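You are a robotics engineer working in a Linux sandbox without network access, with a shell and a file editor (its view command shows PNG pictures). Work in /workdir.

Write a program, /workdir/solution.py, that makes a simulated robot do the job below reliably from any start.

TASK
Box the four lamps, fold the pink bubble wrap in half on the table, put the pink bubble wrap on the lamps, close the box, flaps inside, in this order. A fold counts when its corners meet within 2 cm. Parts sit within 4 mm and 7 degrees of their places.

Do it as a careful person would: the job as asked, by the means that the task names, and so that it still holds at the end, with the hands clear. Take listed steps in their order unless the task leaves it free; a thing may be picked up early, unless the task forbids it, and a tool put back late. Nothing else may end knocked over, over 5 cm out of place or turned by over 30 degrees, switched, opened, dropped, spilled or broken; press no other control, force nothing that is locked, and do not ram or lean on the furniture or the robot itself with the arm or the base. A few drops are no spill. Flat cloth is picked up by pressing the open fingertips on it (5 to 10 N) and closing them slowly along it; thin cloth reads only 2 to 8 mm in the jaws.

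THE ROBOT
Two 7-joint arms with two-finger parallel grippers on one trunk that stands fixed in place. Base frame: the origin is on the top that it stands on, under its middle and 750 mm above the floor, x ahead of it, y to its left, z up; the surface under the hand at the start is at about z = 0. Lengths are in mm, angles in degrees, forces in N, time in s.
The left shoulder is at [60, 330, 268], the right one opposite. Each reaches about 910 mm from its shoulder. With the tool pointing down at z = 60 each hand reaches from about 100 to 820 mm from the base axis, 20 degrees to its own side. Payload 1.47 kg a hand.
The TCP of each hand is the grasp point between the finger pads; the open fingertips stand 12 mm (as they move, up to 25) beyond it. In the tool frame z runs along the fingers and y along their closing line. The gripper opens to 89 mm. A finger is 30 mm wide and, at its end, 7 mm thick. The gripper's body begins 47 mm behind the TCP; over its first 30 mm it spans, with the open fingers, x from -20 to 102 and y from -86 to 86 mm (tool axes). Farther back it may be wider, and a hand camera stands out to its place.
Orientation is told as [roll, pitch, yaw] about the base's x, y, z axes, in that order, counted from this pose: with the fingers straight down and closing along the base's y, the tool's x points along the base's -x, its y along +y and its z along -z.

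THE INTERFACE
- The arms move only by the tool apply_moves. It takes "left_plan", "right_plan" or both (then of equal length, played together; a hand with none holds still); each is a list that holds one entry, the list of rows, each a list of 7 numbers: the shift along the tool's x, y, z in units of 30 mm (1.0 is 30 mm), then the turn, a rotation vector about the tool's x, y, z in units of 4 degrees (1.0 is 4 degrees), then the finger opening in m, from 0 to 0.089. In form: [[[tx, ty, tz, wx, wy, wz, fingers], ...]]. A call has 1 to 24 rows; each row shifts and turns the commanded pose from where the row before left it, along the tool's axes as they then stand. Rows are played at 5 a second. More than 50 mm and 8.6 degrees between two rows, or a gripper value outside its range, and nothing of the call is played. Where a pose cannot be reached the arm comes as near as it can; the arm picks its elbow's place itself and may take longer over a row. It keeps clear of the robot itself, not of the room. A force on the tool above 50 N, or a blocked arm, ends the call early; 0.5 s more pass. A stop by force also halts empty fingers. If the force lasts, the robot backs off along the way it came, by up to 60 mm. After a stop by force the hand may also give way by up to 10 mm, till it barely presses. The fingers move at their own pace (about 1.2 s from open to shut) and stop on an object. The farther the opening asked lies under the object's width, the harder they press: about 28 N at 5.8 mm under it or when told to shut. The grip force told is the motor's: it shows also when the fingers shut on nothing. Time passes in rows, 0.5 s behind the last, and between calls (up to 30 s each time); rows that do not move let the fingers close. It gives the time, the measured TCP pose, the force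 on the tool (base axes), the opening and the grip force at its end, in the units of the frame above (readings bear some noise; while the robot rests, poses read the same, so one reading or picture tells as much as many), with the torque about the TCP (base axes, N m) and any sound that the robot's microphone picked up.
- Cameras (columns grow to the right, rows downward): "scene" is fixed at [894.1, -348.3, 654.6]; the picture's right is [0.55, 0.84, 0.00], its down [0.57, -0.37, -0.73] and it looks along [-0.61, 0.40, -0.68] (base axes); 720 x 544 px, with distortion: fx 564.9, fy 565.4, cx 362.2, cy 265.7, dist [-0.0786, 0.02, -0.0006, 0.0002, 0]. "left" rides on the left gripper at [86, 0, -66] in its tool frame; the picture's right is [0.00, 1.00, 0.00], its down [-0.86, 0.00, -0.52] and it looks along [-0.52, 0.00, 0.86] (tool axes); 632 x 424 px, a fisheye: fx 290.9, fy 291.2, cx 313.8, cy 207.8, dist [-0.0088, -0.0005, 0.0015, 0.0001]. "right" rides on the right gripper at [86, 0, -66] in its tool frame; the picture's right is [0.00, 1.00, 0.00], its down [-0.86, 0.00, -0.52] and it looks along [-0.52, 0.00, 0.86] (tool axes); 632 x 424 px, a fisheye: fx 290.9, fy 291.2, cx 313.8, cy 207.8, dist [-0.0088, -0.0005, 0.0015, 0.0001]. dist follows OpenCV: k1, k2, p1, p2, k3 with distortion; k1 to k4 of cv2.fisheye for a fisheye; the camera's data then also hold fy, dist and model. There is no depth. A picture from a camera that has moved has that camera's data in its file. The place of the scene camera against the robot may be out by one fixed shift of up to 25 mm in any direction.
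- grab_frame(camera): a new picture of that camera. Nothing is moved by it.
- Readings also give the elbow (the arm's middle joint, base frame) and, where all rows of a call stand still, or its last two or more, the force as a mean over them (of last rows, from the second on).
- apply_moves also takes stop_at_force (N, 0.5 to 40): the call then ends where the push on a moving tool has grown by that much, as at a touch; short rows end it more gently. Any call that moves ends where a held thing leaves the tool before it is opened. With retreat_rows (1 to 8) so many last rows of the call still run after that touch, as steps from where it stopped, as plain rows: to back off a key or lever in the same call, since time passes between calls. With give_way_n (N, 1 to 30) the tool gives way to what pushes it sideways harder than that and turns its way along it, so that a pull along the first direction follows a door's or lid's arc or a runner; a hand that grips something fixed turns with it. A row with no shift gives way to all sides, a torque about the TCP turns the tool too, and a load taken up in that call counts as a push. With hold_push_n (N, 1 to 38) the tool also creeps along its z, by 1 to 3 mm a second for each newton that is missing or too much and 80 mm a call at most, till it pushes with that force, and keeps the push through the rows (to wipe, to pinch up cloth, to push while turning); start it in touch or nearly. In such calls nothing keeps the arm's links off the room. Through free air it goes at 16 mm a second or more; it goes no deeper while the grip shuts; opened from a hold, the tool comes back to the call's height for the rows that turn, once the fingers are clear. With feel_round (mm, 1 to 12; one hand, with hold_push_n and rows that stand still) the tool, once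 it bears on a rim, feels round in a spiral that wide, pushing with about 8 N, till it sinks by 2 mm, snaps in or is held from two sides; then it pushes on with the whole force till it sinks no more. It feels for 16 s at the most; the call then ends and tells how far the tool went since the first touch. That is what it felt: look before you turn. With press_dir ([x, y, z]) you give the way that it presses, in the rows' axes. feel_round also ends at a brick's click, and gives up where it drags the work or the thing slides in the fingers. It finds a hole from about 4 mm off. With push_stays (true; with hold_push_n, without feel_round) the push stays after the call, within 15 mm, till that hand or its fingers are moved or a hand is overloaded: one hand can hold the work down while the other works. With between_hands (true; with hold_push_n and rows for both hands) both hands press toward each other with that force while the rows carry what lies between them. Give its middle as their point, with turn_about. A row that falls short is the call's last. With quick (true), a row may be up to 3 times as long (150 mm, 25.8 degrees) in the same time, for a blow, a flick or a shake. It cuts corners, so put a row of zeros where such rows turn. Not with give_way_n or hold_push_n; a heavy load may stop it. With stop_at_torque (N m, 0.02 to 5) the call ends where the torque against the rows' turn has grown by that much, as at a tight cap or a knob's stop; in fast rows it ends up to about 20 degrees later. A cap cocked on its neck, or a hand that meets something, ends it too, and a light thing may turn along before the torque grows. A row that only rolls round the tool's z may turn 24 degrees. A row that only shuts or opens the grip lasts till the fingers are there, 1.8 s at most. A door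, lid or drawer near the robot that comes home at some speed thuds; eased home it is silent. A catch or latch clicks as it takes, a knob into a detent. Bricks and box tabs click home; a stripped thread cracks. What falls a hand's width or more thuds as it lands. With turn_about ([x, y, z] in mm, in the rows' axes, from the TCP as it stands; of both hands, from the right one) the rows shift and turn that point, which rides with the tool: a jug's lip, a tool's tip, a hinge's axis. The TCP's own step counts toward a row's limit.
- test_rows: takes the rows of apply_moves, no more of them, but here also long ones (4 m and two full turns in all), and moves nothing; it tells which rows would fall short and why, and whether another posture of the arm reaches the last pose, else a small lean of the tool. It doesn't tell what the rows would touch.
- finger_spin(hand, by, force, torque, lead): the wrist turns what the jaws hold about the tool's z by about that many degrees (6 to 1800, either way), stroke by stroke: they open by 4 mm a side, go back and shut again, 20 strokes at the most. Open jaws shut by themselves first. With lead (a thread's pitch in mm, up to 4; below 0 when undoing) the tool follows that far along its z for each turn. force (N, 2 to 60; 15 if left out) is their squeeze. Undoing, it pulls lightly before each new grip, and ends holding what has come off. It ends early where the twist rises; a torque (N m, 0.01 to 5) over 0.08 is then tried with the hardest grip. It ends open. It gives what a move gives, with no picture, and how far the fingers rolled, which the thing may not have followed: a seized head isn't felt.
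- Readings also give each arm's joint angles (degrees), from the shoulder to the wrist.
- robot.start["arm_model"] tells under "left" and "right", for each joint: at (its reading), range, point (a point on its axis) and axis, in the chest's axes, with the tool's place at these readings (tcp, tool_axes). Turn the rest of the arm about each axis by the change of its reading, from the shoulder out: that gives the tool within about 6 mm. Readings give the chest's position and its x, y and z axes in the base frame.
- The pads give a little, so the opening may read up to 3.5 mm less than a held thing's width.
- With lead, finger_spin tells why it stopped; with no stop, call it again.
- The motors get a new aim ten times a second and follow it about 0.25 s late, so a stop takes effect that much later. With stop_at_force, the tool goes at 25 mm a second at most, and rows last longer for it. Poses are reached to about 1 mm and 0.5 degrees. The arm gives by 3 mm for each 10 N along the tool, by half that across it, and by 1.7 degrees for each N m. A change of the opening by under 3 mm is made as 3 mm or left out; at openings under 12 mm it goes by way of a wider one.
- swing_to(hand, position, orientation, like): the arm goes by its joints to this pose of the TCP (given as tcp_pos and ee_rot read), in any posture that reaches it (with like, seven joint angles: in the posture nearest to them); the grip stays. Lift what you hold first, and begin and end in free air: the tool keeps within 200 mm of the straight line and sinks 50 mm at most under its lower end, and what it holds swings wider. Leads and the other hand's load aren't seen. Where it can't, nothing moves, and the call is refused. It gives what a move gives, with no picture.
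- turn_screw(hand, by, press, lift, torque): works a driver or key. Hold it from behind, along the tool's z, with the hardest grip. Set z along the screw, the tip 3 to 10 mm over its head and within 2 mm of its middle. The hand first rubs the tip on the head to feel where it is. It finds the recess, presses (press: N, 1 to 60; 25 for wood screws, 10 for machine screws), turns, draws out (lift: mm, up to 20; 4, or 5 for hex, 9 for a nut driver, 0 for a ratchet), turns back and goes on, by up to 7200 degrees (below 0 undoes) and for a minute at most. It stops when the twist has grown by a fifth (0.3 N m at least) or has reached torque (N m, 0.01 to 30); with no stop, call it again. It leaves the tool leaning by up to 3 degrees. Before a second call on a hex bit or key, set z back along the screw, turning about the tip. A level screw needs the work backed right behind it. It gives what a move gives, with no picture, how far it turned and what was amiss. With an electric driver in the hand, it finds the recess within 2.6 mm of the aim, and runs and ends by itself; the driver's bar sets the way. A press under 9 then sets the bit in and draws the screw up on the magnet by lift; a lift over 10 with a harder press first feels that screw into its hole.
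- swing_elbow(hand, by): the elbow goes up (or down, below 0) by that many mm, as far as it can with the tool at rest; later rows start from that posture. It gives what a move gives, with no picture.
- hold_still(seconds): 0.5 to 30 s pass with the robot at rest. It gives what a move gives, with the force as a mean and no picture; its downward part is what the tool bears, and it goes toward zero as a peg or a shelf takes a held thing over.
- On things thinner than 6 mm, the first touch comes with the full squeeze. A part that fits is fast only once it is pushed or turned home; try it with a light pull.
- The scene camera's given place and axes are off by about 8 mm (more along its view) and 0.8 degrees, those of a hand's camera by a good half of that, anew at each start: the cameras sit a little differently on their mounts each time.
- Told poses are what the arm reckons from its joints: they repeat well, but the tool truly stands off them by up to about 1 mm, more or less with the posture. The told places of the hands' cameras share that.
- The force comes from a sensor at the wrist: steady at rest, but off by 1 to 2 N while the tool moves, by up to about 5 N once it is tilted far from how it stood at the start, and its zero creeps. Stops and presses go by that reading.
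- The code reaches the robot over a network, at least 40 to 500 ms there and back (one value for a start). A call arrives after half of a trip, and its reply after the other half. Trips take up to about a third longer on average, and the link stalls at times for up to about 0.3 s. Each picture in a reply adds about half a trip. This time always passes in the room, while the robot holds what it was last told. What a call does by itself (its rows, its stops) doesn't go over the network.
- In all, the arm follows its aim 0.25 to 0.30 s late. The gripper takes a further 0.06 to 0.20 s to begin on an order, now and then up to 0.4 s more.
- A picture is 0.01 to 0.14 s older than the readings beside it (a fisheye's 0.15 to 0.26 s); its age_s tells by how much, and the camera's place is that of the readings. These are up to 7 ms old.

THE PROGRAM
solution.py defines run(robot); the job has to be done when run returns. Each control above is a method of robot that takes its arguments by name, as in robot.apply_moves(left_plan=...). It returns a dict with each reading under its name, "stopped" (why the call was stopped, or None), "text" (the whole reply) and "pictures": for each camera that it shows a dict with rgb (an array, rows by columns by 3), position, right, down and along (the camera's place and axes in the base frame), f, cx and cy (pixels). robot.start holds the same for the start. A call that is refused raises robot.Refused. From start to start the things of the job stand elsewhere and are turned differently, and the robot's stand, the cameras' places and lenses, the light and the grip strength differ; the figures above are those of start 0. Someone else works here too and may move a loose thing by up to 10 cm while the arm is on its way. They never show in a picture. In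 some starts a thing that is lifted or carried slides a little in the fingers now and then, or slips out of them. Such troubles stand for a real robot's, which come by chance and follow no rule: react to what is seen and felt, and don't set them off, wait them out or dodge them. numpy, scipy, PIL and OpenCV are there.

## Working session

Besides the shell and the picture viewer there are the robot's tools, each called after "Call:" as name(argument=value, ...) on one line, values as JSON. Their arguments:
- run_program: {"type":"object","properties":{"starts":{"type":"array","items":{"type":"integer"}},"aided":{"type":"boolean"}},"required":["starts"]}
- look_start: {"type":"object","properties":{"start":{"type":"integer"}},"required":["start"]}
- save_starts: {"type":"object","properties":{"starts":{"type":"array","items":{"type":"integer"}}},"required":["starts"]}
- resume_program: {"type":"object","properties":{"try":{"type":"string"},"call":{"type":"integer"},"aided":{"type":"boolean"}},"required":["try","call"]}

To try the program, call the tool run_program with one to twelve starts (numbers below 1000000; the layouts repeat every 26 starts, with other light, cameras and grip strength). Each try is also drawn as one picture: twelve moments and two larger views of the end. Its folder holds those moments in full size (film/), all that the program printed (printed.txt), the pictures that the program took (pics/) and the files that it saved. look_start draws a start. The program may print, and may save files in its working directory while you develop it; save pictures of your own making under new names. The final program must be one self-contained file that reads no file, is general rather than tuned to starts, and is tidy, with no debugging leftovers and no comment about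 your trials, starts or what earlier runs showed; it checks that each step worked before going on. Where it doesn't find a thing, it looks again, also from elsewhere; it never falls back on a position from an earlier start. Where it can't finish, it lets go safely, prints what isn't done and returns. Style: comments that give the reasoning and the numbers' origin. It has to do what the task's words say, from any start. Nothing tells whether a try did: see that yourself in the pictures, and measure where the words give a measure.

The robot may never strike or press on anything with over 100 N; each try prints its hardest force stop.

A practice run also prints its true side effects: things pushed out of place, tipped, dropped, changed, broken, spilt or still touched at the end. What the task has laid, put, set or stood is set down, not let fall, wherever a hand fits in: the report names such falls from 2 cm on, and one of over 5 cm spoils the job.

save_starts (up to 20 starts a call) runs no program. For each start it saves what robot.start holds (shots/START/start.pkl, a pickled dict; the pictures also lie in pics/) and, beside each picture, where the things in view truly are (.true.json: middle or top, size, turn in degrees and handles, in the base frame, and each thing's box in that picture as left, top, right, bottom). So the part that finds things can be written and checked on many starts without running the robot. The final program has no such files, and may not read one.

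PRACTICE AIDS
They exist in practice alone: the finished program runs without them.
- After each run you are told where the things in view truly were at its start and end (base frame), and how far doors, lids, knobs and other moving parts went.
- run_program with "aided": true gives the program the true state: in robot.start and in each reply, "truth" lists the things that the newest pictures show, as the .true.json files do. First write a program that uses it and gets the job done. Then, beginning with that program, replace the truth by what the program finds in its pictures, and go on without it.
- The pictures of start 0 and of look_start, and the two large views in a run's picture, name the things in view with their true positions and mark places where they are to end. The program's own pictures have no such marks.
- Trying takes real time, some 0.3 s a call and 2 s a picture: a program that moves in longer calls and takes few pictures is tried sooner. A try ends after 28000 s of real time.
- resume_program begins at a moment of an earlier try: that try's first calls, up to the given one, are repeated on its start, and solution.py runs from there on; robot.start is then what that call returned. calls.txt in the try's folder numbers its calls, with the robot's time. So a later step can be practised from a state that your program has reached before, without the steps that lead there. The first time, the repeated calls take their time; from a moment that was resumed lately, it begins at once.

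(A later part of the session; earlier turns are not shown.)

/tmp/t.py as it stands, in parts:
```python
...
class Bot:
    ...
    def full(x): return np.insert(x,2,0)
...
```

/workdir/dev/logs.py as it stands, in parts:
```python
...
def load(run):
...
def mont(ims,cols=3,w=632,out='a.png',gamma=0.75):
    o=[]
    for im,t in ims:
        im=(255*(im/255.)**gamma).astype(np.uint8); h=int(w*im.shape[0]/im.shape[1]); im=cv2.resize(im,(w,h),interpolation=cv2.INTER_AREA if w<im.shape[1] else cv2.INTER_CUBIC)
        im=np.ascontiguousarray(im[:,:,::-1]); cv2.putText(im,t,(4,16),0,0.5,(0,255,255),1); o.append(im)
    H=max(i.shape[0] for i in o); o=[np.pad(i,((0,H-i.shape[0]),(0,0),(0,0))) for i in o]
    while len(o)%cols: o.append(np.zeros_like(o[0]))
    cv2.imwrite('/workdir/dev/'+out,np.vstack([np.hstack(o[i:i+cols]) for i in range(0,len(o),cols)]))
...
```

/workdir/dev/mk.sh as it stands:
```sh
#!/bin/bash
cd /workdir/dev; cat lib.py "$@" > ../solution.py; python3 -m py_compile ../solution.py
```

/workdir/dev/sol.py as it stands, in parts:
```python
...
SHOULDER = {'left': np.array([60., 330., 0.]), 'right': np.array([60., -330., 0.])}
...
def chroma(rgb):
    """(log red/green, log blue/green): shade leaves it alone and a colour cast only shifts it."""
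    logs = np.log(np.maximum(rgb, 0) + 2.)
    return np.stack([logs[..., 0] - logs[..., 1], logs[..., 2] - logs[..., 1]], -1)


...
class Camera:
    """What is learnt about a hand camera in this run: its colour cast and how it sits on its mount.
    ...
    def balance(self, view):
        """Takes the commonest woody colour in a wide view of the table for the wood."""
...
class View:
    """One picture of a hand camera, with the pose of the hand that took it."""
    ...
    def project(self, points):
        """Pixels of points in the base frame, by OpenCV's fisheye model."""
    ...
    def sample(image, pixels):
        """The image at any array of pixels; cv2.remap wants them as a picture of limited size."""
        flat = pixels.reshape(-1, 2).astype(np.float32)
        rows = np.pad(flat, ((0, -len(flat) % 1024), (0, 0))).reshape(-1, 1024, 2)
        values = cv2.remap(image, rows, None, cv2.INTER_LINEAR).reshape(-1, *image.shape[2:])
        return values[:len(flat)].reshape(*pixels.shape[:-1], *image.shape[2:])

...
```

```bash
cd /workdir; head -c 29000 src/d_job.py
```

```text
# ---------------------------------------------------------------- the job

def lower_tip(axes, opening):
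    """From the TCP to the lower fingertip's inner edge, for a hand that leans in its closing plane."""
    return axes[:, 2] * tip(opening) - axes[:, 1] * np.sign(axes[2, 1]) * opening / 2


def closing_about(point, axes, start, end, rows):
    """Waypoints that change the opening while the lower fingertip stays at a point."""
    return [To(point - lower_tip(axes, opening), axes, opening) for opening in np.linspace(start, end, rows + 1)[1:]]


def runs(flags):
    """(first, one past last) of each run of true values."""
    return np.flatnonzero(np.diff(np.r_[0, flags, 0])).reshape(-1, 2)


class Job:
    """The steps. The box is slid to two work places, both counted from the bin beside it:

    for packing, with its lid away from the robot, where it covers neither lamps nor wrap;
    for closing, with its lid to the left, so that one hand is at its front and one behind the lid.
    """

    def __init__(self, robot):
        self.arms = Arms(robot)
        self.bin = self.box = self.wrap = None  # parameters as last seen
        self.lane = None  # y of the packing place

    # ------------------------------------------------------------ getting ready

    def get_ready(self):
        self.arms.park('left')
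        self.survey()
        self.bring_box_to_pack()
        self.box = self.calibrate('right', Box, self.box)
        self.arms.park('right')
        self.arms.cameras['left'].balance(self.arms.view('left', np.array([420., self.lane + 330, 0]), 500, 180))
        if self.see_wrap() is not FlatWrap:
            raise Setback('the wrap does not lie open')
        self.wrap = self.calibrate('left', FlatWrap, self.wrap)

    def wide_views(self, hand):
        """Views of the hand's half of the table from high up, one after the other."""
        sign = 1 if hand == 'left' else -1
        for x, y in ((380, 170), (400, 0), (380, 340)):
            yield self.arms.view(hand, np.array([x, sign * y, 0.]), 520, 180)

    def survey(self):
        for view in self.wide_views('right'):
            view.camera.balance(view)
            if self.bin is None:
                self.bin = locate(Bin, view)
            if self.box is None:
                self.box = locate(Box, view)
            if self.bin is not None and self.box is not None:
                break
        else:
            raise Setback('the box and the bin beside it were not both seen')
        # The flap on the bin's side (167 from the box's middle, x from 418 to 587) stays 20 off the rim.
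        out = Bin(self.bin).v * np.sign(Bin(self.bin).v[1])
        self.lane = self.bin[1] + max((130.5 - (x - self.bin[0]) * out[0]) / out[1] for x in (418, 587)) + 187

    def calibrate(self, hand, shape, pose):
        """Finds how a camera sits on its mount: the one mount for which views from all round agree."""
        camera = self.arms.cameras[hand]
        for _ in range(2):
            views = []
            for distance, swing, tilt in ((420, 0, 0), (300, -80, 20), (270, 0, 0), (300, 80, 20)):
                toward = at_height(pose, 0) - SHOULDER[hand]
                target = SHOULDER[hand] + unit(toward) * min(norm(toward), 560) + UP * shape.height
                view = self.arms.view(hand, target, distance, heading(-toward) + swing, tilt)
                seen = locate(shape, view, pose)
                if seen is not None:
                    # The mount's error explains 20 mm at most; beyond that the thing was moved.
                    views = views + [view] if apart(seen, pose) < 20 else [view]
                    pose = seen
            if len(views) >= 3:
                fitted, support = fit(shape, views, pose, with_mount=True)
                if support > .65:
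                    return fitted
                camera.mount = np.zeros(6)
        raise Setback(f'the views of the {hand} camera do not agree')

    # ------------------------------------------------------------ moving the box

    def spot_box(self, view):
        pose = locate(Box, view, self.box)
        if pose is not None:
            self.box = pose
            learn_card(view, pose)
        return pose is not None

    def see_box(self):
        """The right camera's view from above the box."""
        self.arms.park('left')
        view = self.arms.view('right', at_height(self.box, 50), 300)
        if self.spot_box(view) and apart(view.place, self.box) < 40:
            return view
        if any(self.spot_box(wide) for wide in self.wide_views('right')):
            view = self.arms.view('right', at_height(self.box, 50), 300)
            if self.spot_box(view):
                return view
        raise Setback('the open box is not to be seen')

    def bring_box_to_pack(self):
        return self.bring_box(np.array([500., self.lane, 0]), -90)

    def bring_box_to_close(self):
        return self.bring_box(np.array([480., self.lane + 130, 0]), 0)

    def bring_box(self, spot, yaw):
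        """Slides the box to a place unless it is there. Gives the view that shows it there."""
        turning_spot = np.array([430., self.lane + 35, 0])  # the flaps swing clear of the bin here
        for _ in range(5):
            view = self.see_box()
            box = Box(self.box)
            if apart(box.centre, spot) < 15 and abs(box.yaw - yaw) < 5:
                return view
            # The gripper's body, 86 to each side, must clear the bin, and the arm its own shoulder.
            wall = box.at(0, -90, 0)
            lack = max(100 - Bin(self.bin).clearance(wall), 200 - apart(wall, SHOULDER['right']))
            if lack > 0:
                self.nudge_box(unit(turning_spot + (0, 40, 0) - box.centre), lack + 30)
            elif abs(box.yaw - yaw) > 15:
                self.drag_box([(turning_spot, None), (turning_spot, yaw), (spot, yaw)])
            else:
                self.drag_box([(spot, yaw)])
        raise Setback('the box does not come to its work place')

    def nudge_box(self, direction, distance):
        """Pushes the box from inside with the shut fingers, their tips between lamps (45) and rim (60)."""
        arms, box = self.arms, Box(self.box)
        to_wall = min(85 / max(abs(direction @ box.u), 1e-3), 75 / max(abs(direction @ box.v), 1e-3))
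        start = box.centre + direction * (to_wall - 25)
        arms.swing('right', start + UP * arms.SWING_HEIGHT, pointing_down(easy_yaw('right', start, box.yaw)))
        arms.go('right', To(start + UP * 120, opening=0, rows=6), To(start + UP * 73))
        arms.shift('right', direction * (25 + distance), step=12)
        arms.go('right', To(arms.place['right'] - direction * 10), To(arms.place['right'] + UP * 100, opening=OPEN))

    def drag_box(self, stations):
        """Slides the box through (middle, yaw) stations, held by the top 13 mm of its front wall."""
        arms, box = self.arms, Box(self.box)

        def grasp(centre, yaw, z):
            return Frame([*centre[:2], yaw]).at(0, -90, z)

        def wrist_travel(flip):
            facing = azimuth('right', grasp(box.centre, box.yaw, 0))
            now = (box.yaw + flip - facing) % 360
            return max(abs(now - 180 + (0 if yaw is None else yaw - box.yaw)
                           - azimuth('right', grasp(centre, box.yaw if yaw is None else yaw, 0)) + facing)
                       for centre, yaw in [(box.centre, None), *stations])

        flip = min((0, 180), key=wrist_travel)
        arms.swing('right', grasp(box.centre, box.yaw, 230), pointing_down(box.yaw + flip))
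        arms.grip('right', 40)
        if not self.spot_box(arms.look('right')) or apart(self.box, box.centre) > 25:
            return
        box = Box(self.box)
        arms.go('right', To(grasp(box.centre, box.yaw, 95), pointing_down(box.yaw + flip)))
        if arms.go('right', To(grasp(box.centre, box.yaw, 71)), step=6, stop_at_force=8):
            return
        arms.grip('right', 0)
        way, centre, yaw = [], box.centre, box.yaw
        for next_centre, next_yaw in stations:
            next_yaw = yaw if next_yaw is None else next_yaw
            count = int(abs(next_yaw - yaw) / 6) + 1
            for k in np.arange(1, count + 1) / count:
                between = yaw + (next_yaw - yaw) * k
                way.append(To(grasp(centre + (next_centre - centre) * k, between, 71), pointing_down(between + flip)))
            centre, yaw = next_centre, next_yaw
        arms.go('right', *way, step=20)
        arms.grip('right', 24)
        arms.go('right', To(arms.place['right'] + UP * 45), To(at_height(arms.place['right'], 210), opening=OPEN))

    # ------------------------------------------------------------ the lamps

    def box_lamps(self):
        """Side by side the lamps take 186 of the 196 mm, and a finger needs 15 beside a wall.

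        So the two wide ones go in first, one near each wall; the fingers then spread what is in
        the box to the walls before the next goes into the gap, the short one last.
        """
        spread_for = None
        for _ in range(12):
            view = self.bring_box_to_pack()
            filled = lamp_columns(view, Box(self.box)) > .5
            # One to four lamps show 47, 94, 129 and 169 wide.
            packed = int(np.searchsorted((20, 68, 111, 149), filled.sum()))
            if packed == 4:
                return
            first, last = max(runs(~filled), key=lambda run: run[1] - run[0])
            shown = np.array([filled[:first].sum(), filled[last:].sum()])
            counts = np.round(shown / 43)
            gap = np.array([first, last - 1]) - Box.INSIDE + np.minimum(counts, 1) * (2, -2)
            widest_gap = (Box.INSIDE - shown - 4 * counts) * (-1, 1)
            if spread_for != packed and np.ptp(gap) < min(np.ptp(widest_gap), 100) - 4:
                self.spread(gap, widest_gap)
                spread_for = packed
                continue
            lamps = self.see_lamps(4 - packed)
            lamp = max(lamps, key=lambda pose: pose[4] if packed < 2 else pose[3])
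            # The right arm reaches 700 with the fingers down.
            hand = 'right' if apart(lamp, SHOULDER['right']) < 690 else 'left'
            lamp = self.pick_lamp(hand, lamp)
            play = max(0, (np.ptp(gap) - lamp[4] - Lamp.BULGE) / 2 - 15.5)
            self.put_lamp(hand, lamp, gap.mean() + (play if counts[1] <= counts[0] else -play))
        raise Setback('the four lamps are not all in the box')

    def see_lamps(self, wanted):
        """The lamps outside the box and the bin; if some are missing, it looks from elsewhere."""
        most = []
        for x, y, distance in ((300, 300, 400), (400, 220, 480), (240, 380, 380), (300, 60, 480)):
            toward = np.array([x, self.lane + y, 0.]) - SHOULDER['right']
            view = self.arms.view('right', SHOULDER['right'] + unit(toward) * min(norm(toward), 600), distance)
            lamps = [pose for pose in find_lamps(view) if not Box(self.box).covers(at_height(pose, 0), 0)
                     and Bin(self.bin).clearance(at_height(pose, 0)) > 0 and pose[1] > self.bin[1]]
            if len(lamps) >= wanted:
                return lamps
            most = max(most, lamps, key=len)
        if not most:
            raise Setback('a lamp is not to be seen')
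        return most

    @staticmethod
    def lamp_grasp_height(lamp):
        """The fingertips go down to 13 above the table, below the lamp's widest part."""
        return 13 + tip(lamp[4] + Lamp.BULGE)

    def pick_lamp(self, hand, lamp):
        arms = self.arms
        arms.park(OTHER[hand])
        yaw = easy_yaw(hand, at_height(lamp, 0), lamp[2])
        arms.swing(hand, at_height(lamp, arms.SWING_HEIGHT), pointing_down(yaw))
        arms.go(hand, To(at_height(lamp, 135), opening=lamp[4] + 20, rows=3))
        seen, support = fit(Lamp, [arms.look(hand)], lamp, reaches=(20, 8, 5))
        if support < .6 or abs(seen[3] - lamp[3]) > 14:
            raise Setback('the lamp is no longer where it was seen')
        lamp, width = seen, seen[4] + Lamp.BULGE
        yaw += wrapped(lamp[2] - yaw, 180)
        arms.go(hand, To(at_height(lamp, 76), pointing_down(yaw), width + 14))
        if arms.go(hand, To(at_height(lamp, self.lamp_grasp_height(lamp))), step=6, stop_at_force=6):
            raise Setback('the fingers met something beside the lamp')
        # The lamps are glass: 8 mm under their width holds with about 13 N, half the full squeeze.
        arms.go(hand, To(opening=width + 1, rows=2), To(opening=width - 8, rows=3), To())
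        for _ in range(2):
            if arms.squeeze(hand) < 7:
                arms.go(hand, To(opening=arms.opening[hand] - 3, rows=2), To())
        if arms.squeeze(hand) < 5:
            raise Setback('the fingers closed on no lamp')
        # An end that lies under a flap is first drawn out from there.
        frame, box = Frame(lamp), Box(self.box)
        for shift in sorted(range(-90, 91, 10), key=abs):
            if not any(box.covers(frame.at(shift + end * lamp[3] / 2, side * width / 2, 0), 4)
                       for end in (-1, 1) for side in (-1, 1)):
                if shift:
                    arms.go(hand, To(arms.place[hand] + UP * 5), To(arms.place[hand] + UP * 5 + frame.u * shift), step=12)
                break
        arms.go(hand, To(at_height(arms.place[hand], 120), rows=3))
        return lamp

    def put_lamp(self, hand, lamp, u):
        arms, box, seat = self.arms, Box(self.box), self.lamp_grasp_height(lamp)
        yaw = easy_yaw(hand, box.at(u, 0, 0), box.yaw + 90)
        arms.go(hand, To(box.at(u, 0, 120), pointing_down(yaw)), To(box.at(u, 0, seat + 68)))
        # One picture shows whether the box is still there and how the lamp sits in the fingers.
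        for _ in range(3):
            view, planned = arms.look(hand), box
            if not self.spot_box(view):
                raise Setback('the box is not to be seen under the lamp')
            box = Box(self.box)
            yaw += wrapped(box.yaw - planned.yaw)
            if apart(box.centre, planned.centre) < 15:
                break
            arms.go(hand, To(at_height(arms.place[hand], 135)), To(box.at(u, 0, 135), pointing_down(yaw)),
                    To(box.at(u, 0, seat + 68)))
        forward = -level(yaw)
        aim = box.at(u, 0, 0) - forward * self.lamp_offset(hand, view, lamp, seat)
        # The long lamps have 2.5 mm to spare at each end. Where one meets the rim (it then stops
        # over 30 high), it is tried a little to either side.
        for dodge in (0, 4, -4, 9, -9):
            spot = aim + forward * dodge
            arms.go(hand, To(at_height(arms.place[hand], seat + 66)), To(spot + UP * (seat + 66), pointing_down(yaw)))
            arms.go(hand, To(spot + UP * (seat + 4)), step=5, stop_at_force=5)
            if arms.tcp(hand)[2] < seat + 30:
                arms.grip(hand, arms.width(hand) + 7)
                arms.shift(hand, UP * 60, step=15)
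                return
        raise Setback('the lamp does not go into the box')

    def lamp_offset(self, hand, view, lamp, seat):
        """How far the held lamp's middle is from the TCP along the tool's x, by the end under the camera."""
        arms = self.arms
        x, y = np.meshgrid(np.arange(25., 125), np.arange(-8., 9, 2))
        points = arms.tcp(hand) + np.stack([x, y, np.full(x.shape, seat - 22)], -1) @ arms.tool_axes(hand).T
        film = view.chart(points, Camera.film).mean(0) > 0
        if film[:15].mean() < .6:
            raise Setback('the lamp is not in the fingers')
        end = 25 + max(runs(film), key=lambda run: run[1] - run[0])[1] - .5
        return end - (lamp[3] / 2 + 2.5)

    def spread(self, gap, widest_gap):
        """Opens the fingers (9 thick each) in a gap, so that they push the lamps to the walls."""
        arms, box = self.arms, Box(self.box)
        axes = pointing_down(easy_yaw('right', box.centre, box.yaw + 90))
        arms.swing('right', box.at(gap.mean(), 0, arms.SWING_HEIGHT), axes)
        arms.go('right', To(box.at(gap.mean(), 0, 85), opening=0, rows=6))
        arms.go('right', To(box.at(gap.mean(), 0, 38)), step=6, stop_at_force=5)
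        opening = min(np.ptp(widest_gap) - 18, OPEN)
        arms.go('right', To(box.at(widest_gap.mean(), 0, arms.place['right'][2]), opening=opening, rows=10))
        arms.go('right', To(opening=opening - 8, rows=2), To(arms.place['right'] + UP * 70))

    # ------------------------------------------------------------ the wrap

    def see_wrap(self):
        """Finds the wrap on the table with the left camera. Gives its shape, flat or folded."""
        arms = self.arms
        arms.park('right')
        for x, y, distance in ((500, 380, 420), (400, 250, 500), (450, 520, 500)):
            view = arms.view('left', np.array([x, self.lane + y, 0.]), distance, 180)
            for shape in (FlatWrap, FoldedWrap):
                self.wrap = locate(shape, view)
                if self.wrap is not None:
                    return shape
        raise Setback('the wrap is not to be seen lying open or folded')

    def fold_wrap(self):
        if self.see_wrap() is FlatWrap:
            self.pinch_middle()
            self.lay_folded()
        self.see_fold()

    def see_fold(self):
        """Looks at the folded wrap from straight above."""
        self.arms.park('right')
        view = self.arms.view('left', Frame(self.wrap).at(0, -75, 0), 280, 180)
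        pose = locate(FoldedWrap, view, self.wrap)
        if pose is None:
            raise Setback('the wrap does not lie folded')
        self.wrap = pose
        return view

    def pinch_middle(self):
        """Pinched up in its middle, the sheet hangs in two equal halves."""
        arms = self.arms
        # Pinched square, this sheet hangs askew; a turn of the jaws by 12 degrees evens that out.
        skew = 12.2
        arms.swing('left', at_height(self.wrap, arms.SWING_HEIGHT), pointing_down(self.wrap[2] + 180 + skew))
        pose = locate(FlatWrap, arms.look('left'), self.wrap)
        if pose is None or apart(pose, self.wrap) > 30:
            raise Setback('the wrap is no longer where it was seen')
        self.wrap, opening = pose, 60
        axes = pointing_down(pose[2] + 180 + skew)
        arms.go('left', To(at_height(pose, 80), axes, opening), To(at_height(pose, tip(opening) + 14)))
        arms.go('left', To(at_height(pose, tip(opening) - 5)), step=3, stop_at_force=3)
        arms.go('left', To(), To(opening=0, rows=12), To(rows=2), hold_push_n=7)
        arms.go('left', To(arms.place['left'] + UP * 180, pointing_down(180)), step=20)
        if not self.holds_wrap(arms.look('left')):
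            raise Setback('the wrap did not come up with the fingers')

    def holds_wrap(self, view):
        """The fold of a held sheet runs from between the fingertips toward the camera."""
        arms = self.arms
        x, z = np.meshgrid(np.arange(25., 70, 3), np.arange(10., 30, 3))
        points = arms.tcp('left') + np.stack([x, np.zeros(x.shape), z], -1) @ arms.tool_axes('left').T
        flat = fit(FlatWrap, [view], self.wrap[:3])[1] > .6
        return view.share(points, Camera.pink) > .5 and not flat

    def lay_folded(self):
        """The hanging edges touch the table together; the hand then draws the fold away and down."""
        arms = self.arms
        # Beyond where the open lid will lie (to 410 from the lane), and short of the other things.
        fold = Frame([540, self.lane + 560, 0])
        axes = leaning(180, fold.v, 45)

        def tips_at(v, z):
            return To(fold.at(0, v, z) - axes[:, 2] * 24, axes)

        arms.go('left', tips_at(-165, 170), step=15, turn_step=6)
        arms.go('left', *[tips_at(v, z) for v, z in ((-115, 120), (-65, 70), (-25, 35), (0, 12))], step=12)
        # The loop swells as it is let go. The hand backs off with it, so as not to roll the upper half.
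        point = arms.place['left'] + lower_tip(axes, 7)
        way = closing_about(point, axes, 7, 70, 8)
        arms.go('left', *[to._replace(place=to.place + fold.v * .7 * max(0, to.opening - 15)) for to in way])
        here = arms.place['left']
        arms.go('left', To(here + fold.v * 15 + UP * 2), To(here + fold.v * 25 + UP * 80), step=20)
        self.wrap = np.array([*fold.centre[:2], 0, *FoldedWrap.rest])

    def cover_lamps(self):
        view = self.bring_box_to_close()
        if not self.wrap_is_inside(view):
            self.see_fold()
            self.take_by_fold()
            self.lay_in_box()
            if not self.wrap_is_inside(self.see_box()):
                raise Setback('the wrap does not lie inside the box')

    def wrap_is_inside(self, view):
        box = Box(self.box)
        u, v = np.meshgrid(np.arange(-130, 131, 4), np.arange(-120, 121, 4))
        pink = view.chart(box.at(u, v, 62), Camera.pink) > 0
        return pink[(abs(u) < 60) & (abs(v) < 45)].mean() > .9 and pink[(abs(u) > 110) | (abs(v) > 103)].mean() < .02

    def take_by_fold(self):
        """One finger slides under the loop; closed to 17 only, the jaws hold it without shifting the halves."""
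        arms, sheet = self.arms, Frame(self.wrap)
        axes, opening = leaning(sheet.yaw + 180, sheet.v, 45), 66
        point = sheet.at(0, -18, 9)
        ready = point - lower_tip(axes, opening)
        arms.swing('left', at_height(ready + sheet.v * 45, arms.SWING_HEIGHT), axes)
        arms.go('left', To(ready + sheet.v * 45 + UP * 60, opening=opening), To(ready + sheet.v * 40), step=20)
        arms.go('left', To(ready), step=8)
        arms.go('left', *closing_about(point, axes, opening, 17, 8), To(rows=3))
        here = arms.place['left']
        arms.go('left', *[To(here + sheet.v * v + UP * z) for v, z in ((-30, 60), (-80, 170), (-85, 250))], step=15)

    def lay_in_box(self):
        """As on the table: the free edges touch the lamps near the front, the fold goes to the hinge."""
        arms, box, opening = self.arms, Box(self.box), self.arms.opening['left']
        axes = leaning(box.yaw + 180, box.v, 45)

        def tip_at(v, z):
            return To(box.at(0, v, z) - lower_tip(axes, opening), axes)

        arms.go('left', tip_at(-40, 245), step=20)
        arms.wait(1)
        if not self.holds_wrap(arms.look('left')):
            raise Setback('the wrap is not in the fingers')
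        arms.go('left', *[tip_at(v, z) for v, z in ((-40, 205), (-35, 175), (-5, 125), (25, 85), (50, 56))], step=12)
        arms.go('left', *closing_about(box.at(0, 50, 56), axes, opening, 70, 6))
        here = arms.place['left']
        arms.go('left', To(here + box.v * 25 + UP * 10), To(here + box.v * 45 + UP * 30), step=10)
        arms.shift('left', box.v * 90 + UP * 120, step=20)

    # ------------------------------------------------------------ closing

    def close_box(self):
        self.see_box()
        # Each flap shoves the wrap's upper half sideways. The sheet's own skew is toward +u, so
        # the +u flap comes last and takes some of it back.
        for side in (-1, 1):
            self.fold_flap(side)
        self.see_flaps()
        self.lower_lid()
        self.tuck_in()
        self.see_lid()

    def fold_flap(self, side):
        """The shut fingers slide under the flap from the front, sweep it over and press it flat."""
        arms, box = self.arms, Box(self.box)
        axes = leaning(box.yaw + 90, -box.v, 40)

        def tips_at(u, v, z):
            return To(box.at(side * u, v, z) - axes[:, 2] * tip(0), axes, 0)

        arms.swing('right', tips_at(150, -125, 190).place, axes)
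        arms.go('right', tips_at(150, -125, 170), tips_at(150, -125, 22))
        arc = (150, -72, 22), (148, -72, 50), (140, -70, 78), (122, -66, 98), (100, -60, 108), (72, -58, 102), (55, -58, 85)
        arms.go('right', *[tips_at(*point) for point in arc], step=14)
        arms.go('right', tips_at(50, -58, 71), step=5)
        arms.wait(3)  # the crease sets a little; let go, the flap springs back to about 36 degrees
        arms.go('right', tips_at(55, -58, 90), tips_at(70, -60, 130), tips_at(70, -90, 170), step=20)
        self.box[4 if side < 0 else 5] = 36

    def see_flaps(self):
        self.see_box()

    def on_lid(self, angle):
        """Where the left hand's shut fingers, leant 40 degrees back, go to hold the lid at an angle.

        First their flat lifts the lid's end from below, then their tips push on its outer face,
        nearer to the hinge as it comes down, so as to leave room for the other hand.
        """
        box = Box(self.box)
        axes = leaning(box.yaw + 90, box.v, 40)
        outward = box.v * sind(angle) + UP * cosd(angle)
        if angle > 130:
            point = box.on_lid(angle, 0, 176) + axes[:, 2] * 16 - axes[:, 0] * 16.5
        elif angle > 40:
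            point = box.on_lid(angle, 0, 160) + outward * 1.5 - axes[:, 0] * 15
        else:
            point = box.on_lid(angle, 0, np.interp(angle, (12, 40), (150, 130))) + outward * 1.5 + axes[:, 0] * 15
        return To(point - axes[:, 2] * tip(0), axes, 0)

    def right_tips_at(self, v, z, lean):
        """The right hand from the front, open to 80, with the lower edge of its fingertips at (v, z)."""
        box = Box(self.box)
        axes = leaning(box.yaw + 90, -box.v, lean)
        return To(box.at(0, v, z) - axes[:, 2] * tip(80) - axes[:, 0] * 15, axes, 80)

    def lower_lid(self):
        """The right hand holds both flaps down, one with each finger, till the lid is over them."""
        arms, box = self.arms, Box(self.box)
        hover = self.right_tips_at(-72, 188, 45)
        arms.swing('right', at_height(hover.place, max(hover.place[2], arms.SWING_HEIGHT)), hover.axes)
        arms.go('right', self.right_tips_at(-72, 150, 45)._replace(rows=5))
        arms.go('right', self.right_tips_at(-72, 68, 45), step=12)
        arms.go('right', self.right_tips_at(-72, 58, 45), step=3)
        # The open lid sags by a few degrees; the fingers come in below that, from beyond the tuck.
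        under = self.on_lid(max(self.box[3] + 3, 188.5))
        behind = under.place + box.v * 50
        arms.swing('left', at_height(behind, 230), under.axes)
        arms.go('left', To(behind + UP * 60, opening=0, rows=5), To(behind, rows=3), under._replace(rows=3))
        arms.go('left', *[self.on_lid(angle) for angle in np.linspace(188.5, 35, 22)[1:]], step=25)
        here = arms.place['right']
        arms.go('right', To(here + UP * 6), To(here + UP * 8 - box.v * 60), step=15)
        arms.go('left', *[self.on_lid(angle) for angle in (28, 20, 14, 12.2)])

    def tuck_in(self):
        """The tuck stands at 68 degrees and so points past the front wall; it has to be bent to 90."""
        arms = self.arms
        arms.go('right', self.right_tips_at(-135, 106, 55))
        # Card springs back the less the longer it is held: first the lid's hinge and the flaps are set.
        arms.go('left', self.on_lid(4), step=6)
        arms.go('left', self.on_lid(-2), step=2, stop_at_force=2)
        arms.wait(30)
        arms.go('left', self.on_lid(12.2), step=12)
        # The right fingertips follow the tuck's end on its arc; then the lid comes down and they leave.
        arc = [(-110, 106), (-104, 103), (-102, 95), (-99, 88), (-94, 81), (-89, 76)] + [(-84, 73)] * 4
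        right = [self.right_tips_at(v, z, 55) for v, z in arc + [(-105, 73), (-125, 73), (-125, 73)]]
        left = [self.on_lid(angle) for angle in [12.2] * 7 + [10.3, 7.7, 6.2, 3.9, 1.7, 0]]
        arms.play({'right': [to[:3] for to in right], 'left': [to[:3] for to in left]})
        arms.wait(30)
        arms.shift('left', UP * 28, step=1.5)  # eased off slowly, the lid gathers no speed to jump open
        arms.shift('left', UP * 62)
        arms.go('right', self.right_tips_at(-150, 200, 55))

    def see_lid(self):
        self.arms.park('left')
        box = Box(self.box)
        self.arms.view('right', box.at(0, 0, 50), 280, box.yaw + 180, 45)

    # ------------------------------------------------------------ when something went wrong

    def let_go(self):
        """Sets down whatever a hand may hold, opens it and lifts it clear."""
        arms = self.arms
        for hand in SHOULDER:
            if arms.squeeze(hand) > 4 and arms.width(hand) > 25:
                arms.go(hand, To(at_height(arms.place[hand], 28)), step=6, stop_at_force=4)
            if arms.opening[hand] < 60:
                arms.grip(hand, min(arms.width(hand) + 20, OPEN))
            arms.rise(hand, arms.SWING_HEIGHT)
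            arms.grip(hand, OPEN)


def run(robot):
    job = Job(robot)
    steps = [('make room and set up the cameras', job.get_ready, 3),
             ('box the four lamps', job.box_lamps, 7),
             ('fold the wrap in half', job.fold_wrap, 4),
             ('put the wrap on the lamps', job.cover_lamps, 4),
             ('close the box', job.close_box, 1)]
    for number, (name, step, attempts) in enumerate(steps):
        for _ in range(attempts):
            
```

```bash
cd /workdir; tail -c +29001 src/d_job.py; cat src/z_harness.py; cat dev/logs.py dev/dbg.py dev/t9.py dev/t10.py
```

```text
try:
                step()
                break
            except Setback as setback:
                print(f'Could not {name}: {setback}')
                try:
                    job.let_go()
                except Setback as second:
                    print(f'Could not lift the hands clear: {second}')
        else:
            print('Not done:', '; '.join(name for name, _, _ in steps[number:]))
            return
    print('Done.')


# ================= practice harness (never part of the final file) =================
import pickle, copy, functools, traceback
np.set_printoptions(precision=1, suppress=True, linewidth=200)
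LOG, TRUTH, STATES, STACK = [], {}, {}, []
class Tap:
    def __init__(s, robot):
        s.r, s.start, s.Refused, s.n = robot, robot.start, robot.Refused, 0; s.take(robot.start)
    def take(s, rep):
        tr = rep.get('truth') or []
        if isinstance(tr, dict): tr = tr.get('things', tr)
        for t in tr:
            n = t['name']
            if 'wrapped lamp' in n: n = 'lamp%d' % round(max(t['size']))
            TRUTH[n] = t
        if rep.get('heard') and 'thud' not in str(rep['heard']): print('  HEARD', rep['heard'], rep.get('clock'))
        if rep.get('stopped') and 'as was asked' not in rep['stopped']: print('  STOP', s.n, rep['stopped'][:150])
        return rep
    def __getattr__(s, name):
        def call(**kw):
            s.n += 1; return s.take(getattr(s.r, name)(**kw))
        return call
def say(*a): print(*a, file=NOTES, flush=True)
def wst():
    w = TRUTH.get('pink bubble wrap')
    if not w: return ''
    C = np.array(w['own_corners']); ex = unit(C[3]-C[0]); ey = np.cross(UP, ex)
    d = [(int((C[i]-C[j])@ex), int((C[i]-C[j])@ey)) for i, j in ((1, 0), (2, 3))]
    return 'wrap top%d d%s%s gaps %.0f %.0f' % (w['top_z'], *d, norm(C[0]-C[1]), norm(C[2]-C[3]))
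def bst(job):
    b = TRUTH.get('mailer box')
    if not b or job.box is None: return ''
    return 'boxerr %s ' % (job.box[:3]-[*b['centre'][:2], b['yaw']]) + ' '.join('%s%.0f' % (k[11:13], TRUTH[k]['now']) for k in sorted(TRUTH) if k.startswith('mailer box '))
def lst(job):
    b = TRUTH.get('mailer box')
    if not b: return ''
    f = Frame([*b['centre'][:2], b['yaw']])
    return ' '.join('%s(%d,%d,%d)' % (n[4:], *f.local(np.array(t['centre'])), t['centre'][2]) for n, t in TRUTH.items() if n[:4] == 'lamp' and n != 'lamps' and apart(t['centre'], f.centre) < 130)
def tapped(name):
    f = getattr(Job, name)
    @functools.wraps(f)
    def g(job, *a, **k):
        STACK.append(name); arms = job.arms
        STATES[arms.robot.n] = STATES.get(arms.robot.n) or dict(at=name, bin=job.bin, box=copy.deepcopy(job.box), wrap=copy.deepcopy(job.wrap), lane=job.lane, opening=dict(arms.opening), cams={h: dict(vars(c)) for h, c in arms.cameras.items()})
        pickle.dump(STATES, open('states.pkl', 'wb')); n0 = arms.robot.n
        try: r = f(job, *a, **k)
        except Setback as e: say('  '*len(STACK)+name, n0, 'SETBACK', e); raise
        finally: STACK.pop()
        extra = ''
        if name in ('calibrate',): extra = '%s %s' % (r, arms.cameras[a[0]].mount)
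        elif name == 'survey': extra = 'lane %.0f bin %s %s' % (job.lane, job.bin, bst(job))
        elif name in ('see_box', 'drag_box', 'nudge_box'): extra = '%s %s %s' % (job.box, bst(job), lst(job))
        elif name == 'see_lamps': extra = ' '.join(str(p[:5]) for p in r)
        elif name == 'pick_lamp': extra = '%s %s w%.1f f%.1f' % (a[0], r[:5], arms.width(a[0]), arms.squeeze(a[0]))
        elif name == 'lamp_offset': extra = '%.1f' % r
        elif name == 'put_lamp': extra = 'u%.0f high %.0f %s' % (a[2], arms.place[a[0]][2]-60-job.lamp_grasp_height(a[1]), lst(job))
        elif name == 'spread': extra = '%s %s %s' % (*a, lst(job))
        elif name in ('see_fold', 'see_wrap', 'pinch_middle', 'take_by_fold'): extra = '%s w%.1f %s' % (job.wrap, arms.width('left'), wst())
        else: extra = '%s %s %s' % (r if isinstance(r, (bool, float, np.bool_, tuple, np.ndarray, list)) else '', wst(), bst(job))
        say('  '*len(STACK)+name, '%d-%d t%.0f' % (n0, arms.robot.n, arms.reading['clock']), extra)
        if name in LOUD: print(name, extra)
        return r
    setattr(Job, name, g)
LOUD = ('see_fold', 'close_box')
for name, f in list(vars(Job).items()):
    if callable(f) and not isinstance(f, staticmethod) and name[0] != '_' and name not in ('wide_views', 'spot_box', 'on_lid', 'right_tips_at', 'bring_box', 'bring_box_to_pack', 'bring_box_to_close'): tapped(name)
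plain_look = Arms.look
def look(arms, hand):
    v = plain_look(arms, hand)
    LOG.append(dict(tag=STACK[-1] if STACK else '', stack=list(STACK), n=arms.robot.n, cam=hand, truth=copy.deepcopy(TRUTH), p=arms.tcp(hand), R=arms.tool_axes(hand), g=arms.width(hand), camera=dict(vars(v.camera))))
    pickle.dump(LOG, open('log.pkl', 'wb'))
    return v
Arms.look = look
plain_run = run
def run(robot):
    global NOTES
    NOTES = open('notes.txt', 'w')
    plain_run(Tap(robot))
import pickle,glob,json,os,cv2,numpy as np
def load(run):
    d=glob.glob(f'/workdir/runs/{run}')[0]
    L=pickle.load(open(d+'/log.pkl','rb')); fs=sorted(glob.glob(d+'/pics/*.png'),key=lambda f:int(os.path.basename(f).split('_')[0]))
    fs=[f for f in fs if not os.path.basename(f).startswith('000_')]
    assert len(fs)>=len(L),(len(fs),len(L))
    for e,f in zip(L,fs):
        assert e['cam'] in os.path.basename(f),(e['cam'],f)
        e['file']=f; e['pic']=json.load(open(f[:-4]+'.json')); e['pic']['rgb']=cv2.imread(f)[:,:,::-1].copy()
    return L
def mont(ims,cols=3,w=632,out='a.png',gamma=0.75):
    o=[]
    for im,t in ims:
        im=(255*(im/255.)**gamma).astype(np.uint8); h=int(w*im.shape[0]/im.shape[1]); im=cv2.resize(im,(w,h),interpolation=cv2.INTER_AREA if w<im.shape[1] else cv2.INTER_CUBIC)
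        im=np.ascontiguousarray(im[:,:,::-1]); cv2.putText(im,t,(4,16),0,0.5,(0,255,255),1); o.append(im)
    H=max(i.shape[0] for i in o); o=[np.pad(i,((0,H-i.shape[0]),(0,0),(0,0))) for i in o]
    while len(o)%cols: o.append(np.zeros_like(o[0]))
    cv2.imwrite('/workdir/dev/'+out,np.vstack([np.hstack(o[i:i+cols]) for i in range(0,len(o),cols)]))
if __name__=='__main__':
    import sys
    ims=[]
    for r in sys.argv[1].split(','):
        for e in load(r):
            if e['tag'] in sys.argv[2].split(','): ims.append((e['pic']['rgb'],r[-8:]+' '+e['tag']+' '+e['cam']))
    mont(ims,int(sys.argv[3]),int(sys.argv[4]))
from sol import *
import logs
def draw(v,shape,poses,k=2):
    im=cv2.resize(v.rgb,None,fx=k,fy=k,interpolation=cv2.INTER_CUBIC).clip(0,255).astype(np.uint8); im[cv2.resize(v.free,None,fx=k,fy=k)==0]//=2
    for x in poses:
        o=shape.outline(x,v.place); e=v.edges(o,shape.colour,4)
        for p in v.project(o[0]): cv2.circle(im,tuple((p*k+k/2).astype(int).tolist()),2,(255,0,0),-1)
        for p in e.pixels[e.found]: cv2.circle(im,tuple((p*k+k/2).astype(int).tolist()),1,(0,255,0),-1)
    return im
from sol import *
import logs,pickle,time
np.set_printoptions(precision=1,suppress=True,linewidth=200)
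M=pickle.load(open('mounts.pkl','rb'))
for run in ('041_start2','041_start4','041_start6','041_start20','041_start27','041_start38'):
    L=logs.load(run); cams={h:Camera() for h in SHOULDER}; print(run)
    for e in L:
        h=e['cam']; cam=cams[h]; v=View(cam,e['pic'],e['p'],e['R'],e['g']); T=e['truth']; b=T['mailer box']; tag=e['tag']; t=time.time()
        xt=np.array([*b['centre'][:2],b['yaw'],T['mailer box lid']['now'],T['mailer box left flap']['now'],T['mailer box right flap']['now']])
        if tag=='survey':
            cam.balance(v)
            if h=='right': print('  survey',locate(Box,v)-xt,locate(Bin,v),'%.1fs'%(time.time()-t))
            else: print('  wrap',locate(FlatWrap,v))
            cam.mount=M[run,h][0]
        if tag in('empty','two','three','four') or tag.startswith('held'):
            x,s=fit(Box,[v],xt+[3,-3,1,0,0,0]); learn_card(v,x); f=lamp_columns(v,Box(x))>.5
            print('  ',tag,h[0],(x-xt)[:3],'%.2f'%s,*((f.sum(),(runs(f)-98).tolist()) if tag[0]!='h' else ()))
        if tag=='lamps': print('  lamps',*[p[:5] for p in find_lamps(v)],'%.1fs'%(time.time()-t))
        if tag=='foldtop':
            w=T['pink bubble wrap']; C=np.array(w['corners']); C=C[np.argsort(C[:,1])][2:]; C=C[np.argsort(C[:,0])]; n=C.mean(0)
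            x,s=fit(FoldedWrap,[v],[n[0],n[1],0,170,148,148]); print('  fold',x,'%.2f'%s,'truth nose',n[:2],heading(C[1]-C[0]),locate(FoldedWrap,v),locate(FlatWrap,v))
from dbg import *
import pickle
np.set_printoptions(precision=2,suppress=True,linewidth=200)
M=pickle.load(open('mounts.pkl','rb')); ims=[]
for run in ('041_start2','041_start4'):
    L=logs.load(run); cams={h:Camera() for h in SHOULDER}; print(run)
    for e in L:
        h=e['cam']; cam=cams[h]; v=View(cam,e['pic'],e['p'],e['R'],e['g']); tag=e['tag']
        if tag=='survey':
            cam.balance(v)
            if h=='right':
              for sh in (Box,Bin):
                F=[(c,)+fit(sh,[v],c) for c in candidates(sh,v,2)]; print(sh.__name__,*F,sep='\n  ')
                if (sh is Bin)==(run[-1]=='2'): ims.append((draw(v,sh,[F[0][1]]),run))
            cam.mount=M[run,h][0]
        if tag=='lamps':
            F=[(c,)+fit(Lamp,[v],c,reaches=(22,8,5)) for c in candidates(Lamp,v,12,30)]; print(*F,sep='\n  '); ims.append((draw(v,Lamp,[f[1] for f in F]),run))
logs.mont(ims,2,950)
```

```bash
cd /workdir; cat src/mk.sh; ls; ls runs | tail -30; cat dev/common.py; cd dev; python3 -c "
import logs
for r in ('041_start2','041_start20'):
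    L=logs.load(r); print([(e['tag'],e['cam'][0]) for e in L])
e=[e for e in L if e['tag']=='lamps'][0]
for k,v in e['truth'].items(): print(k,{a:b for a,b in v.items() if a!='name'})
"
```

```text
#!/bin/bash
# mk.sh [extra files] : practice build ; mk.sh final : the final file
cd /workdir/src
if [ "$1" = final ]; then cat a_geom.py b_vision.py c_arms.py d_job.py > ../solution.py; else cat a_geom.py b_vision.py c_arms.py d_job.py z_harness.py "$@" > ../solution.py; fi
cat a_geom.py b_vision.py c_arms.py d_job.py > /workdir/dev/sol.py
python3 -m py_compile ../solution.py
__pycache__
dev
pics
runs
shots
solution.py
src
start0
034_start32
034_start35
034_start6
034_start9
035_start9
036_start0
036_start12
036_start18
036_start20
036_start4
036_start6
037_start20
037_start22
037_start24
037_start6
037_start9
038_start12
038_start18
038_start20
038_start4
039_start12
040_start12
041_start2
041_start20
041_start27
041_start38
041_start4
041_start6
042_start27
043_start4
import pickle, json, numpy as np, cv2
def load(s):
    d=pickle.load(open(f'/workdir/shots/{s}/start.pkl','rb'))
    return d
def truth(s):
    out={}; lamps=[]
    for c in ('scene','left','right'):
        for t in json.load(open(f'/workdir/shots/{s}/pics/000_{c}.true.json'))['things']:
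            if 'wrapped lamp' in t['name']:
                if not any(l['centre']==t['centre'] for l in lamps): lamps.append(t)
            else: out.setdefault(t['name'],t)
    out['L']=sorted(lamps,key=lambda t:t['centre'][1])
    return out
[('survey', 'l'), ('survey', 'r'), ('wall', 'r'), ('cal0', 'r'), ('cal1', 'r'), ('cal2', 'r'), ('cal3', 'r'), ('empty', 'r'), ('empty2', 'r'), ('cal0', 'l'), ('cal1', 'l'), ('cal2', 'l'), ('cal3', 'l'), ('lamps', 'l'), ('prelamp158', 'r'), ('heldlamp158', 'r'), ('prelamp170', 'r'), ('heldlamp170', 'r'), ('two', 'r'), ('prelamp171', 'r'), ('heldlamp171', 'r'), ('three', 'r'), ('prelamp134', 'r'), ('heldlamp134', 'r'), ('four', 'r'), ('prepinch', 'l'), ('foldtop', 'l'), ('foldfront', 'l'), ('wall', 'r'), ('atF', 'r'), ('prenose', 'l'), ('hang', 'l'), ('inbox', 'r'), ('flaps', 'r'), ('lid12', 'r'), ('flat', 'r'), ('in', 'r'), ('shutfront', 'r'), ('shutside', 'r')]
[('survey', 'l'), ('survey', 'r'), ('wall', 'r'), ('cal0', 'r'), ('cal1', 'r'), ('cal2', 'r'), ('cal3', 'r'), ('empty', 'r'), ('empty2', 'r'), ('cal0', 'l'), ('cal1', 'l'), ('cal2', 'l'), ('cal3', 'l'), ('lamps', 'l'), ('prelamp158', 'r'), ('heldlamp158', 'r'), ('prelamp170', 'l'), ('heldlamp170', 'l'), ('two', 'l'), ('prelamp171', 'r'), ('heldlamp171', 'r'), ('three', 'r'), ('prelamp134', 'l'), ('heldlamp134', 'l')]
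mailer box {'centre': [500.0, -116.0, 30.0], 'size': [200.0, 182.0, 60.0], 'yaw': -90.0, 'tilt': 0, 'foot_top_z': [0.0, 60.0]}
lamp170 {'centre': [299.0, 357.0, 21.0], 'size': [51.0, 170.0, 42.0], 'yaw': -93.0, 'tilt': 0, 'foot_top_z': [0.0, 42.0]}
lamp134 {'centre': [244.0, 281.0, 21.0], 'size': [44.0, 134.0, 42.0], 'yaw': -97.0, 'tilt': 0, 'foot_top_z': [0.0, 42.0]}
lamp171 {'centre': [304.0, 208.0, 21.0], 'size': [40.0, 171.0, 42.0], 'yaw': -91.0, 'tilt': 0, 'foot_top_z': [0.0, 42.0]}
lamp158 {'centre': [299.0, 113.0, 21.0], 'size': [51.0, 158.0, 42.0], 'yaw': -85.0, 'tilt': 0, 'foot_top_z': [0.0, 42.0]}
pink bubble wrap {'centre': [490.0, 215.0, 2.0], 'corners': [[573.0, 60.0, 2.0], [573.0, 370.0, 2.0], [408.0, 370.0, 2.0], [408.0, 60.0, 3.0]], 'top_z': 3.0, 'own_corners': [[408.0, 370.0, 2.0], [408.0, 60.0, 3.0], [573.0, 60.0, 2.0], [573.0, 370.0, 2.0]], 'lies_open': 1.0}
table {'top': [300.0, 150.0, 0.0], 'size': [1460.0, 800.0], 'yaw': -90.0}
lamps {'top': [500.0, -116.0, 45.0], 'size': [190.0, 172.0], 'yaw': -90.0}
mailer box left flap {'centre': [503.0, 22.0, 58.0], 'handles': [[501.0, 54.0, 57.0]], 'moves': 'turns', 'axis': [-1.0, 0.0, 0.0], 'pivot': [501.0, -16.0, 58.0], 'now': 180.2, 'shut_open': [0.0, 180.0]}
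mailer box lid {'centre': [680.0, -116.0, 59.0], 'handles': [[761.0, -116.0, 56.0]], 'moves': 'turns', 'axis': [0.0, 1.0, 0.0], 'pivot': [591.0, -116.0, 62.0], 'now': 181.4, 'shut_open': [0.0, 180.0]}
mailer box tuck flap {'centre': [513.0, -101.0, 74.0], 'handles': [[516.0, -102.0, 80.0]], 'moves': 'turns', 'axis': [-0.17, -0.99, 0.0], 'pivot': [507.0, -100.0, 60.0], 'now': 68.0, 'shut_open': [90.0, 0.0]}
marker pen {'centre': [410.0, 570.0, 9.0], 'size': [135.0, 20.0, 18.0], 'yaw': -70.0, 'tilt': 0, 'foot_top_z': [0.0, 18.0]}
green pass sticker {'centre': [300.0, 558.0, 1.0], 'size': [36.0, 36.0, 0.0], 'yaw': -70.0, 'tilt': 0, 'foot_top_z': [1.0, 1.0]}
white weighing tray {'centre': [245.0, 458.0, 13.0], 'size': [100.0, 200.0, 25.0], 'yaw': -90.0, 'tilt': 0, 'foot_top_z': [0.0, 25.0]}
sticker sheet {'centre': [250.0, 555.0, 0.0], 'size': [70.0, 160.0, 0.0], 'yaw': -86.0, 'tilt': 0, 'foot_top_z': [0.0, 0.0]}
mailer box right flap {'centre': [502.0, -248.0, 76.0], 'handles': [[500.0, -278.0, 90.0]], 'moves': 'turns', 'axis': [1.0, 0.0, 0.0], 'pivot': [500.0, -216.0, 58.0], 'now': 152.2, 'shut_open': [0.0, 180.0]}
parcel scale tare button {'centre': [188.0, 691.0, 19.0], 'handles': [[188.0, 691.0, 21.0]], 'moves': 'slides', 'axis': [0.0, 0.0, -1.0], 'now': -0.0, 'shut_open': [0.0, 2.0]}
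blue bin {'centre': [349.0, -432.0, 65.0], 'size': [261.0, 395.0, 130.0], 'yaw': -96.0, 'tilt': 0, 'foot_top_z': [0.0, 130.0]}
large bubble wrap sheet {'centre': [361.0, -434.0, 24.0], 'corners': [[509.0, -352.0, 39.0], [235.0, -323.0, 43.0], [206.0, -514.0, 37.0], [499.0, -544.0, 39.0]], 'top_z': 47.0, 'own_corners': [[235.0, -323.0, 43.0], [206.0, -514.0, 37.0], [499.0, -544.0, 39.0], [509.0, -352.0, 39.0]], 'lies_open': 0.89}
small bubble wrap sheet {'centre': [349.0, -433.0, 5.0], 'corners': [[501.0, -361.0, 5.0], [212.0, -335.0, 5.0], [197.0, -506.0, 6.0], [486.0, -532.0, 5.0]], 'top_z': 6.0, 'own_corners': [[212.0, -335.0, 5.0], [197.0, -506.0, 6.0], [486.0, -532.0, 5.0], [501.0, -361.0, 5.0]], 'lies_open': 1.0}
```

```bash
cd /workdir; printf '#!/bin/bash\n/workdir/src/mk.sh "$@"\n' > mk.sh; chmod +x mk.sh src/mk.sh; cd dev; cat > t11.py <<'E'
from dbg import *
import pickle
np.set_printoptions(precision=2,suppress=True,linewidth=200)
M=pickle.load(open('mounts.pkl','rb')); ims=[]
for run in ('041_start2','041_start4','041_start6','041_start20','041_start27','041_start38'):
    L=logs.load(run); cams={h:Camera() for h in SHOULDER}
    for e in L:
        h=e['cam']; cam=cams[h]; v=View(cam,e['pic'],e['p'],e['R'],e['g']); tag=e['tag']
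        if tag=='survey':
            cam.balance(v); cam.mount=M[run,h][0]
        if tag=='lamps':
            c=np.mean([t['centre'] for n,t in e['truth'].items() if n[:4]=='lamp' and n!='lamps'],0)
            x,y=np.meshgrid(np.arange(c[0]+140,c[0]-140,-1.),np.arange(c[1]+200,c[1]-200,-1.),indexing='ij')
            P=np.stack([x,y,np.full(x.shape,22.)],-1); im=v.sample(v.smooth,v.project(P))
            t=chroma(im)-cam.wood
            a=np.clip((t[...,1]+.1)/.7,0,1)*255; b=np.clip((-t[...,0]+.1)/.45,0,1)*255
            ims+=[(im.clip(0,255),run),(np.dstack([a]*3),'B/G'),(np.dstack([b]*3),'G/R')]
logs.mont(ims[:12],3,600)
E
python3 t11.py
```

```text
(no output)
```

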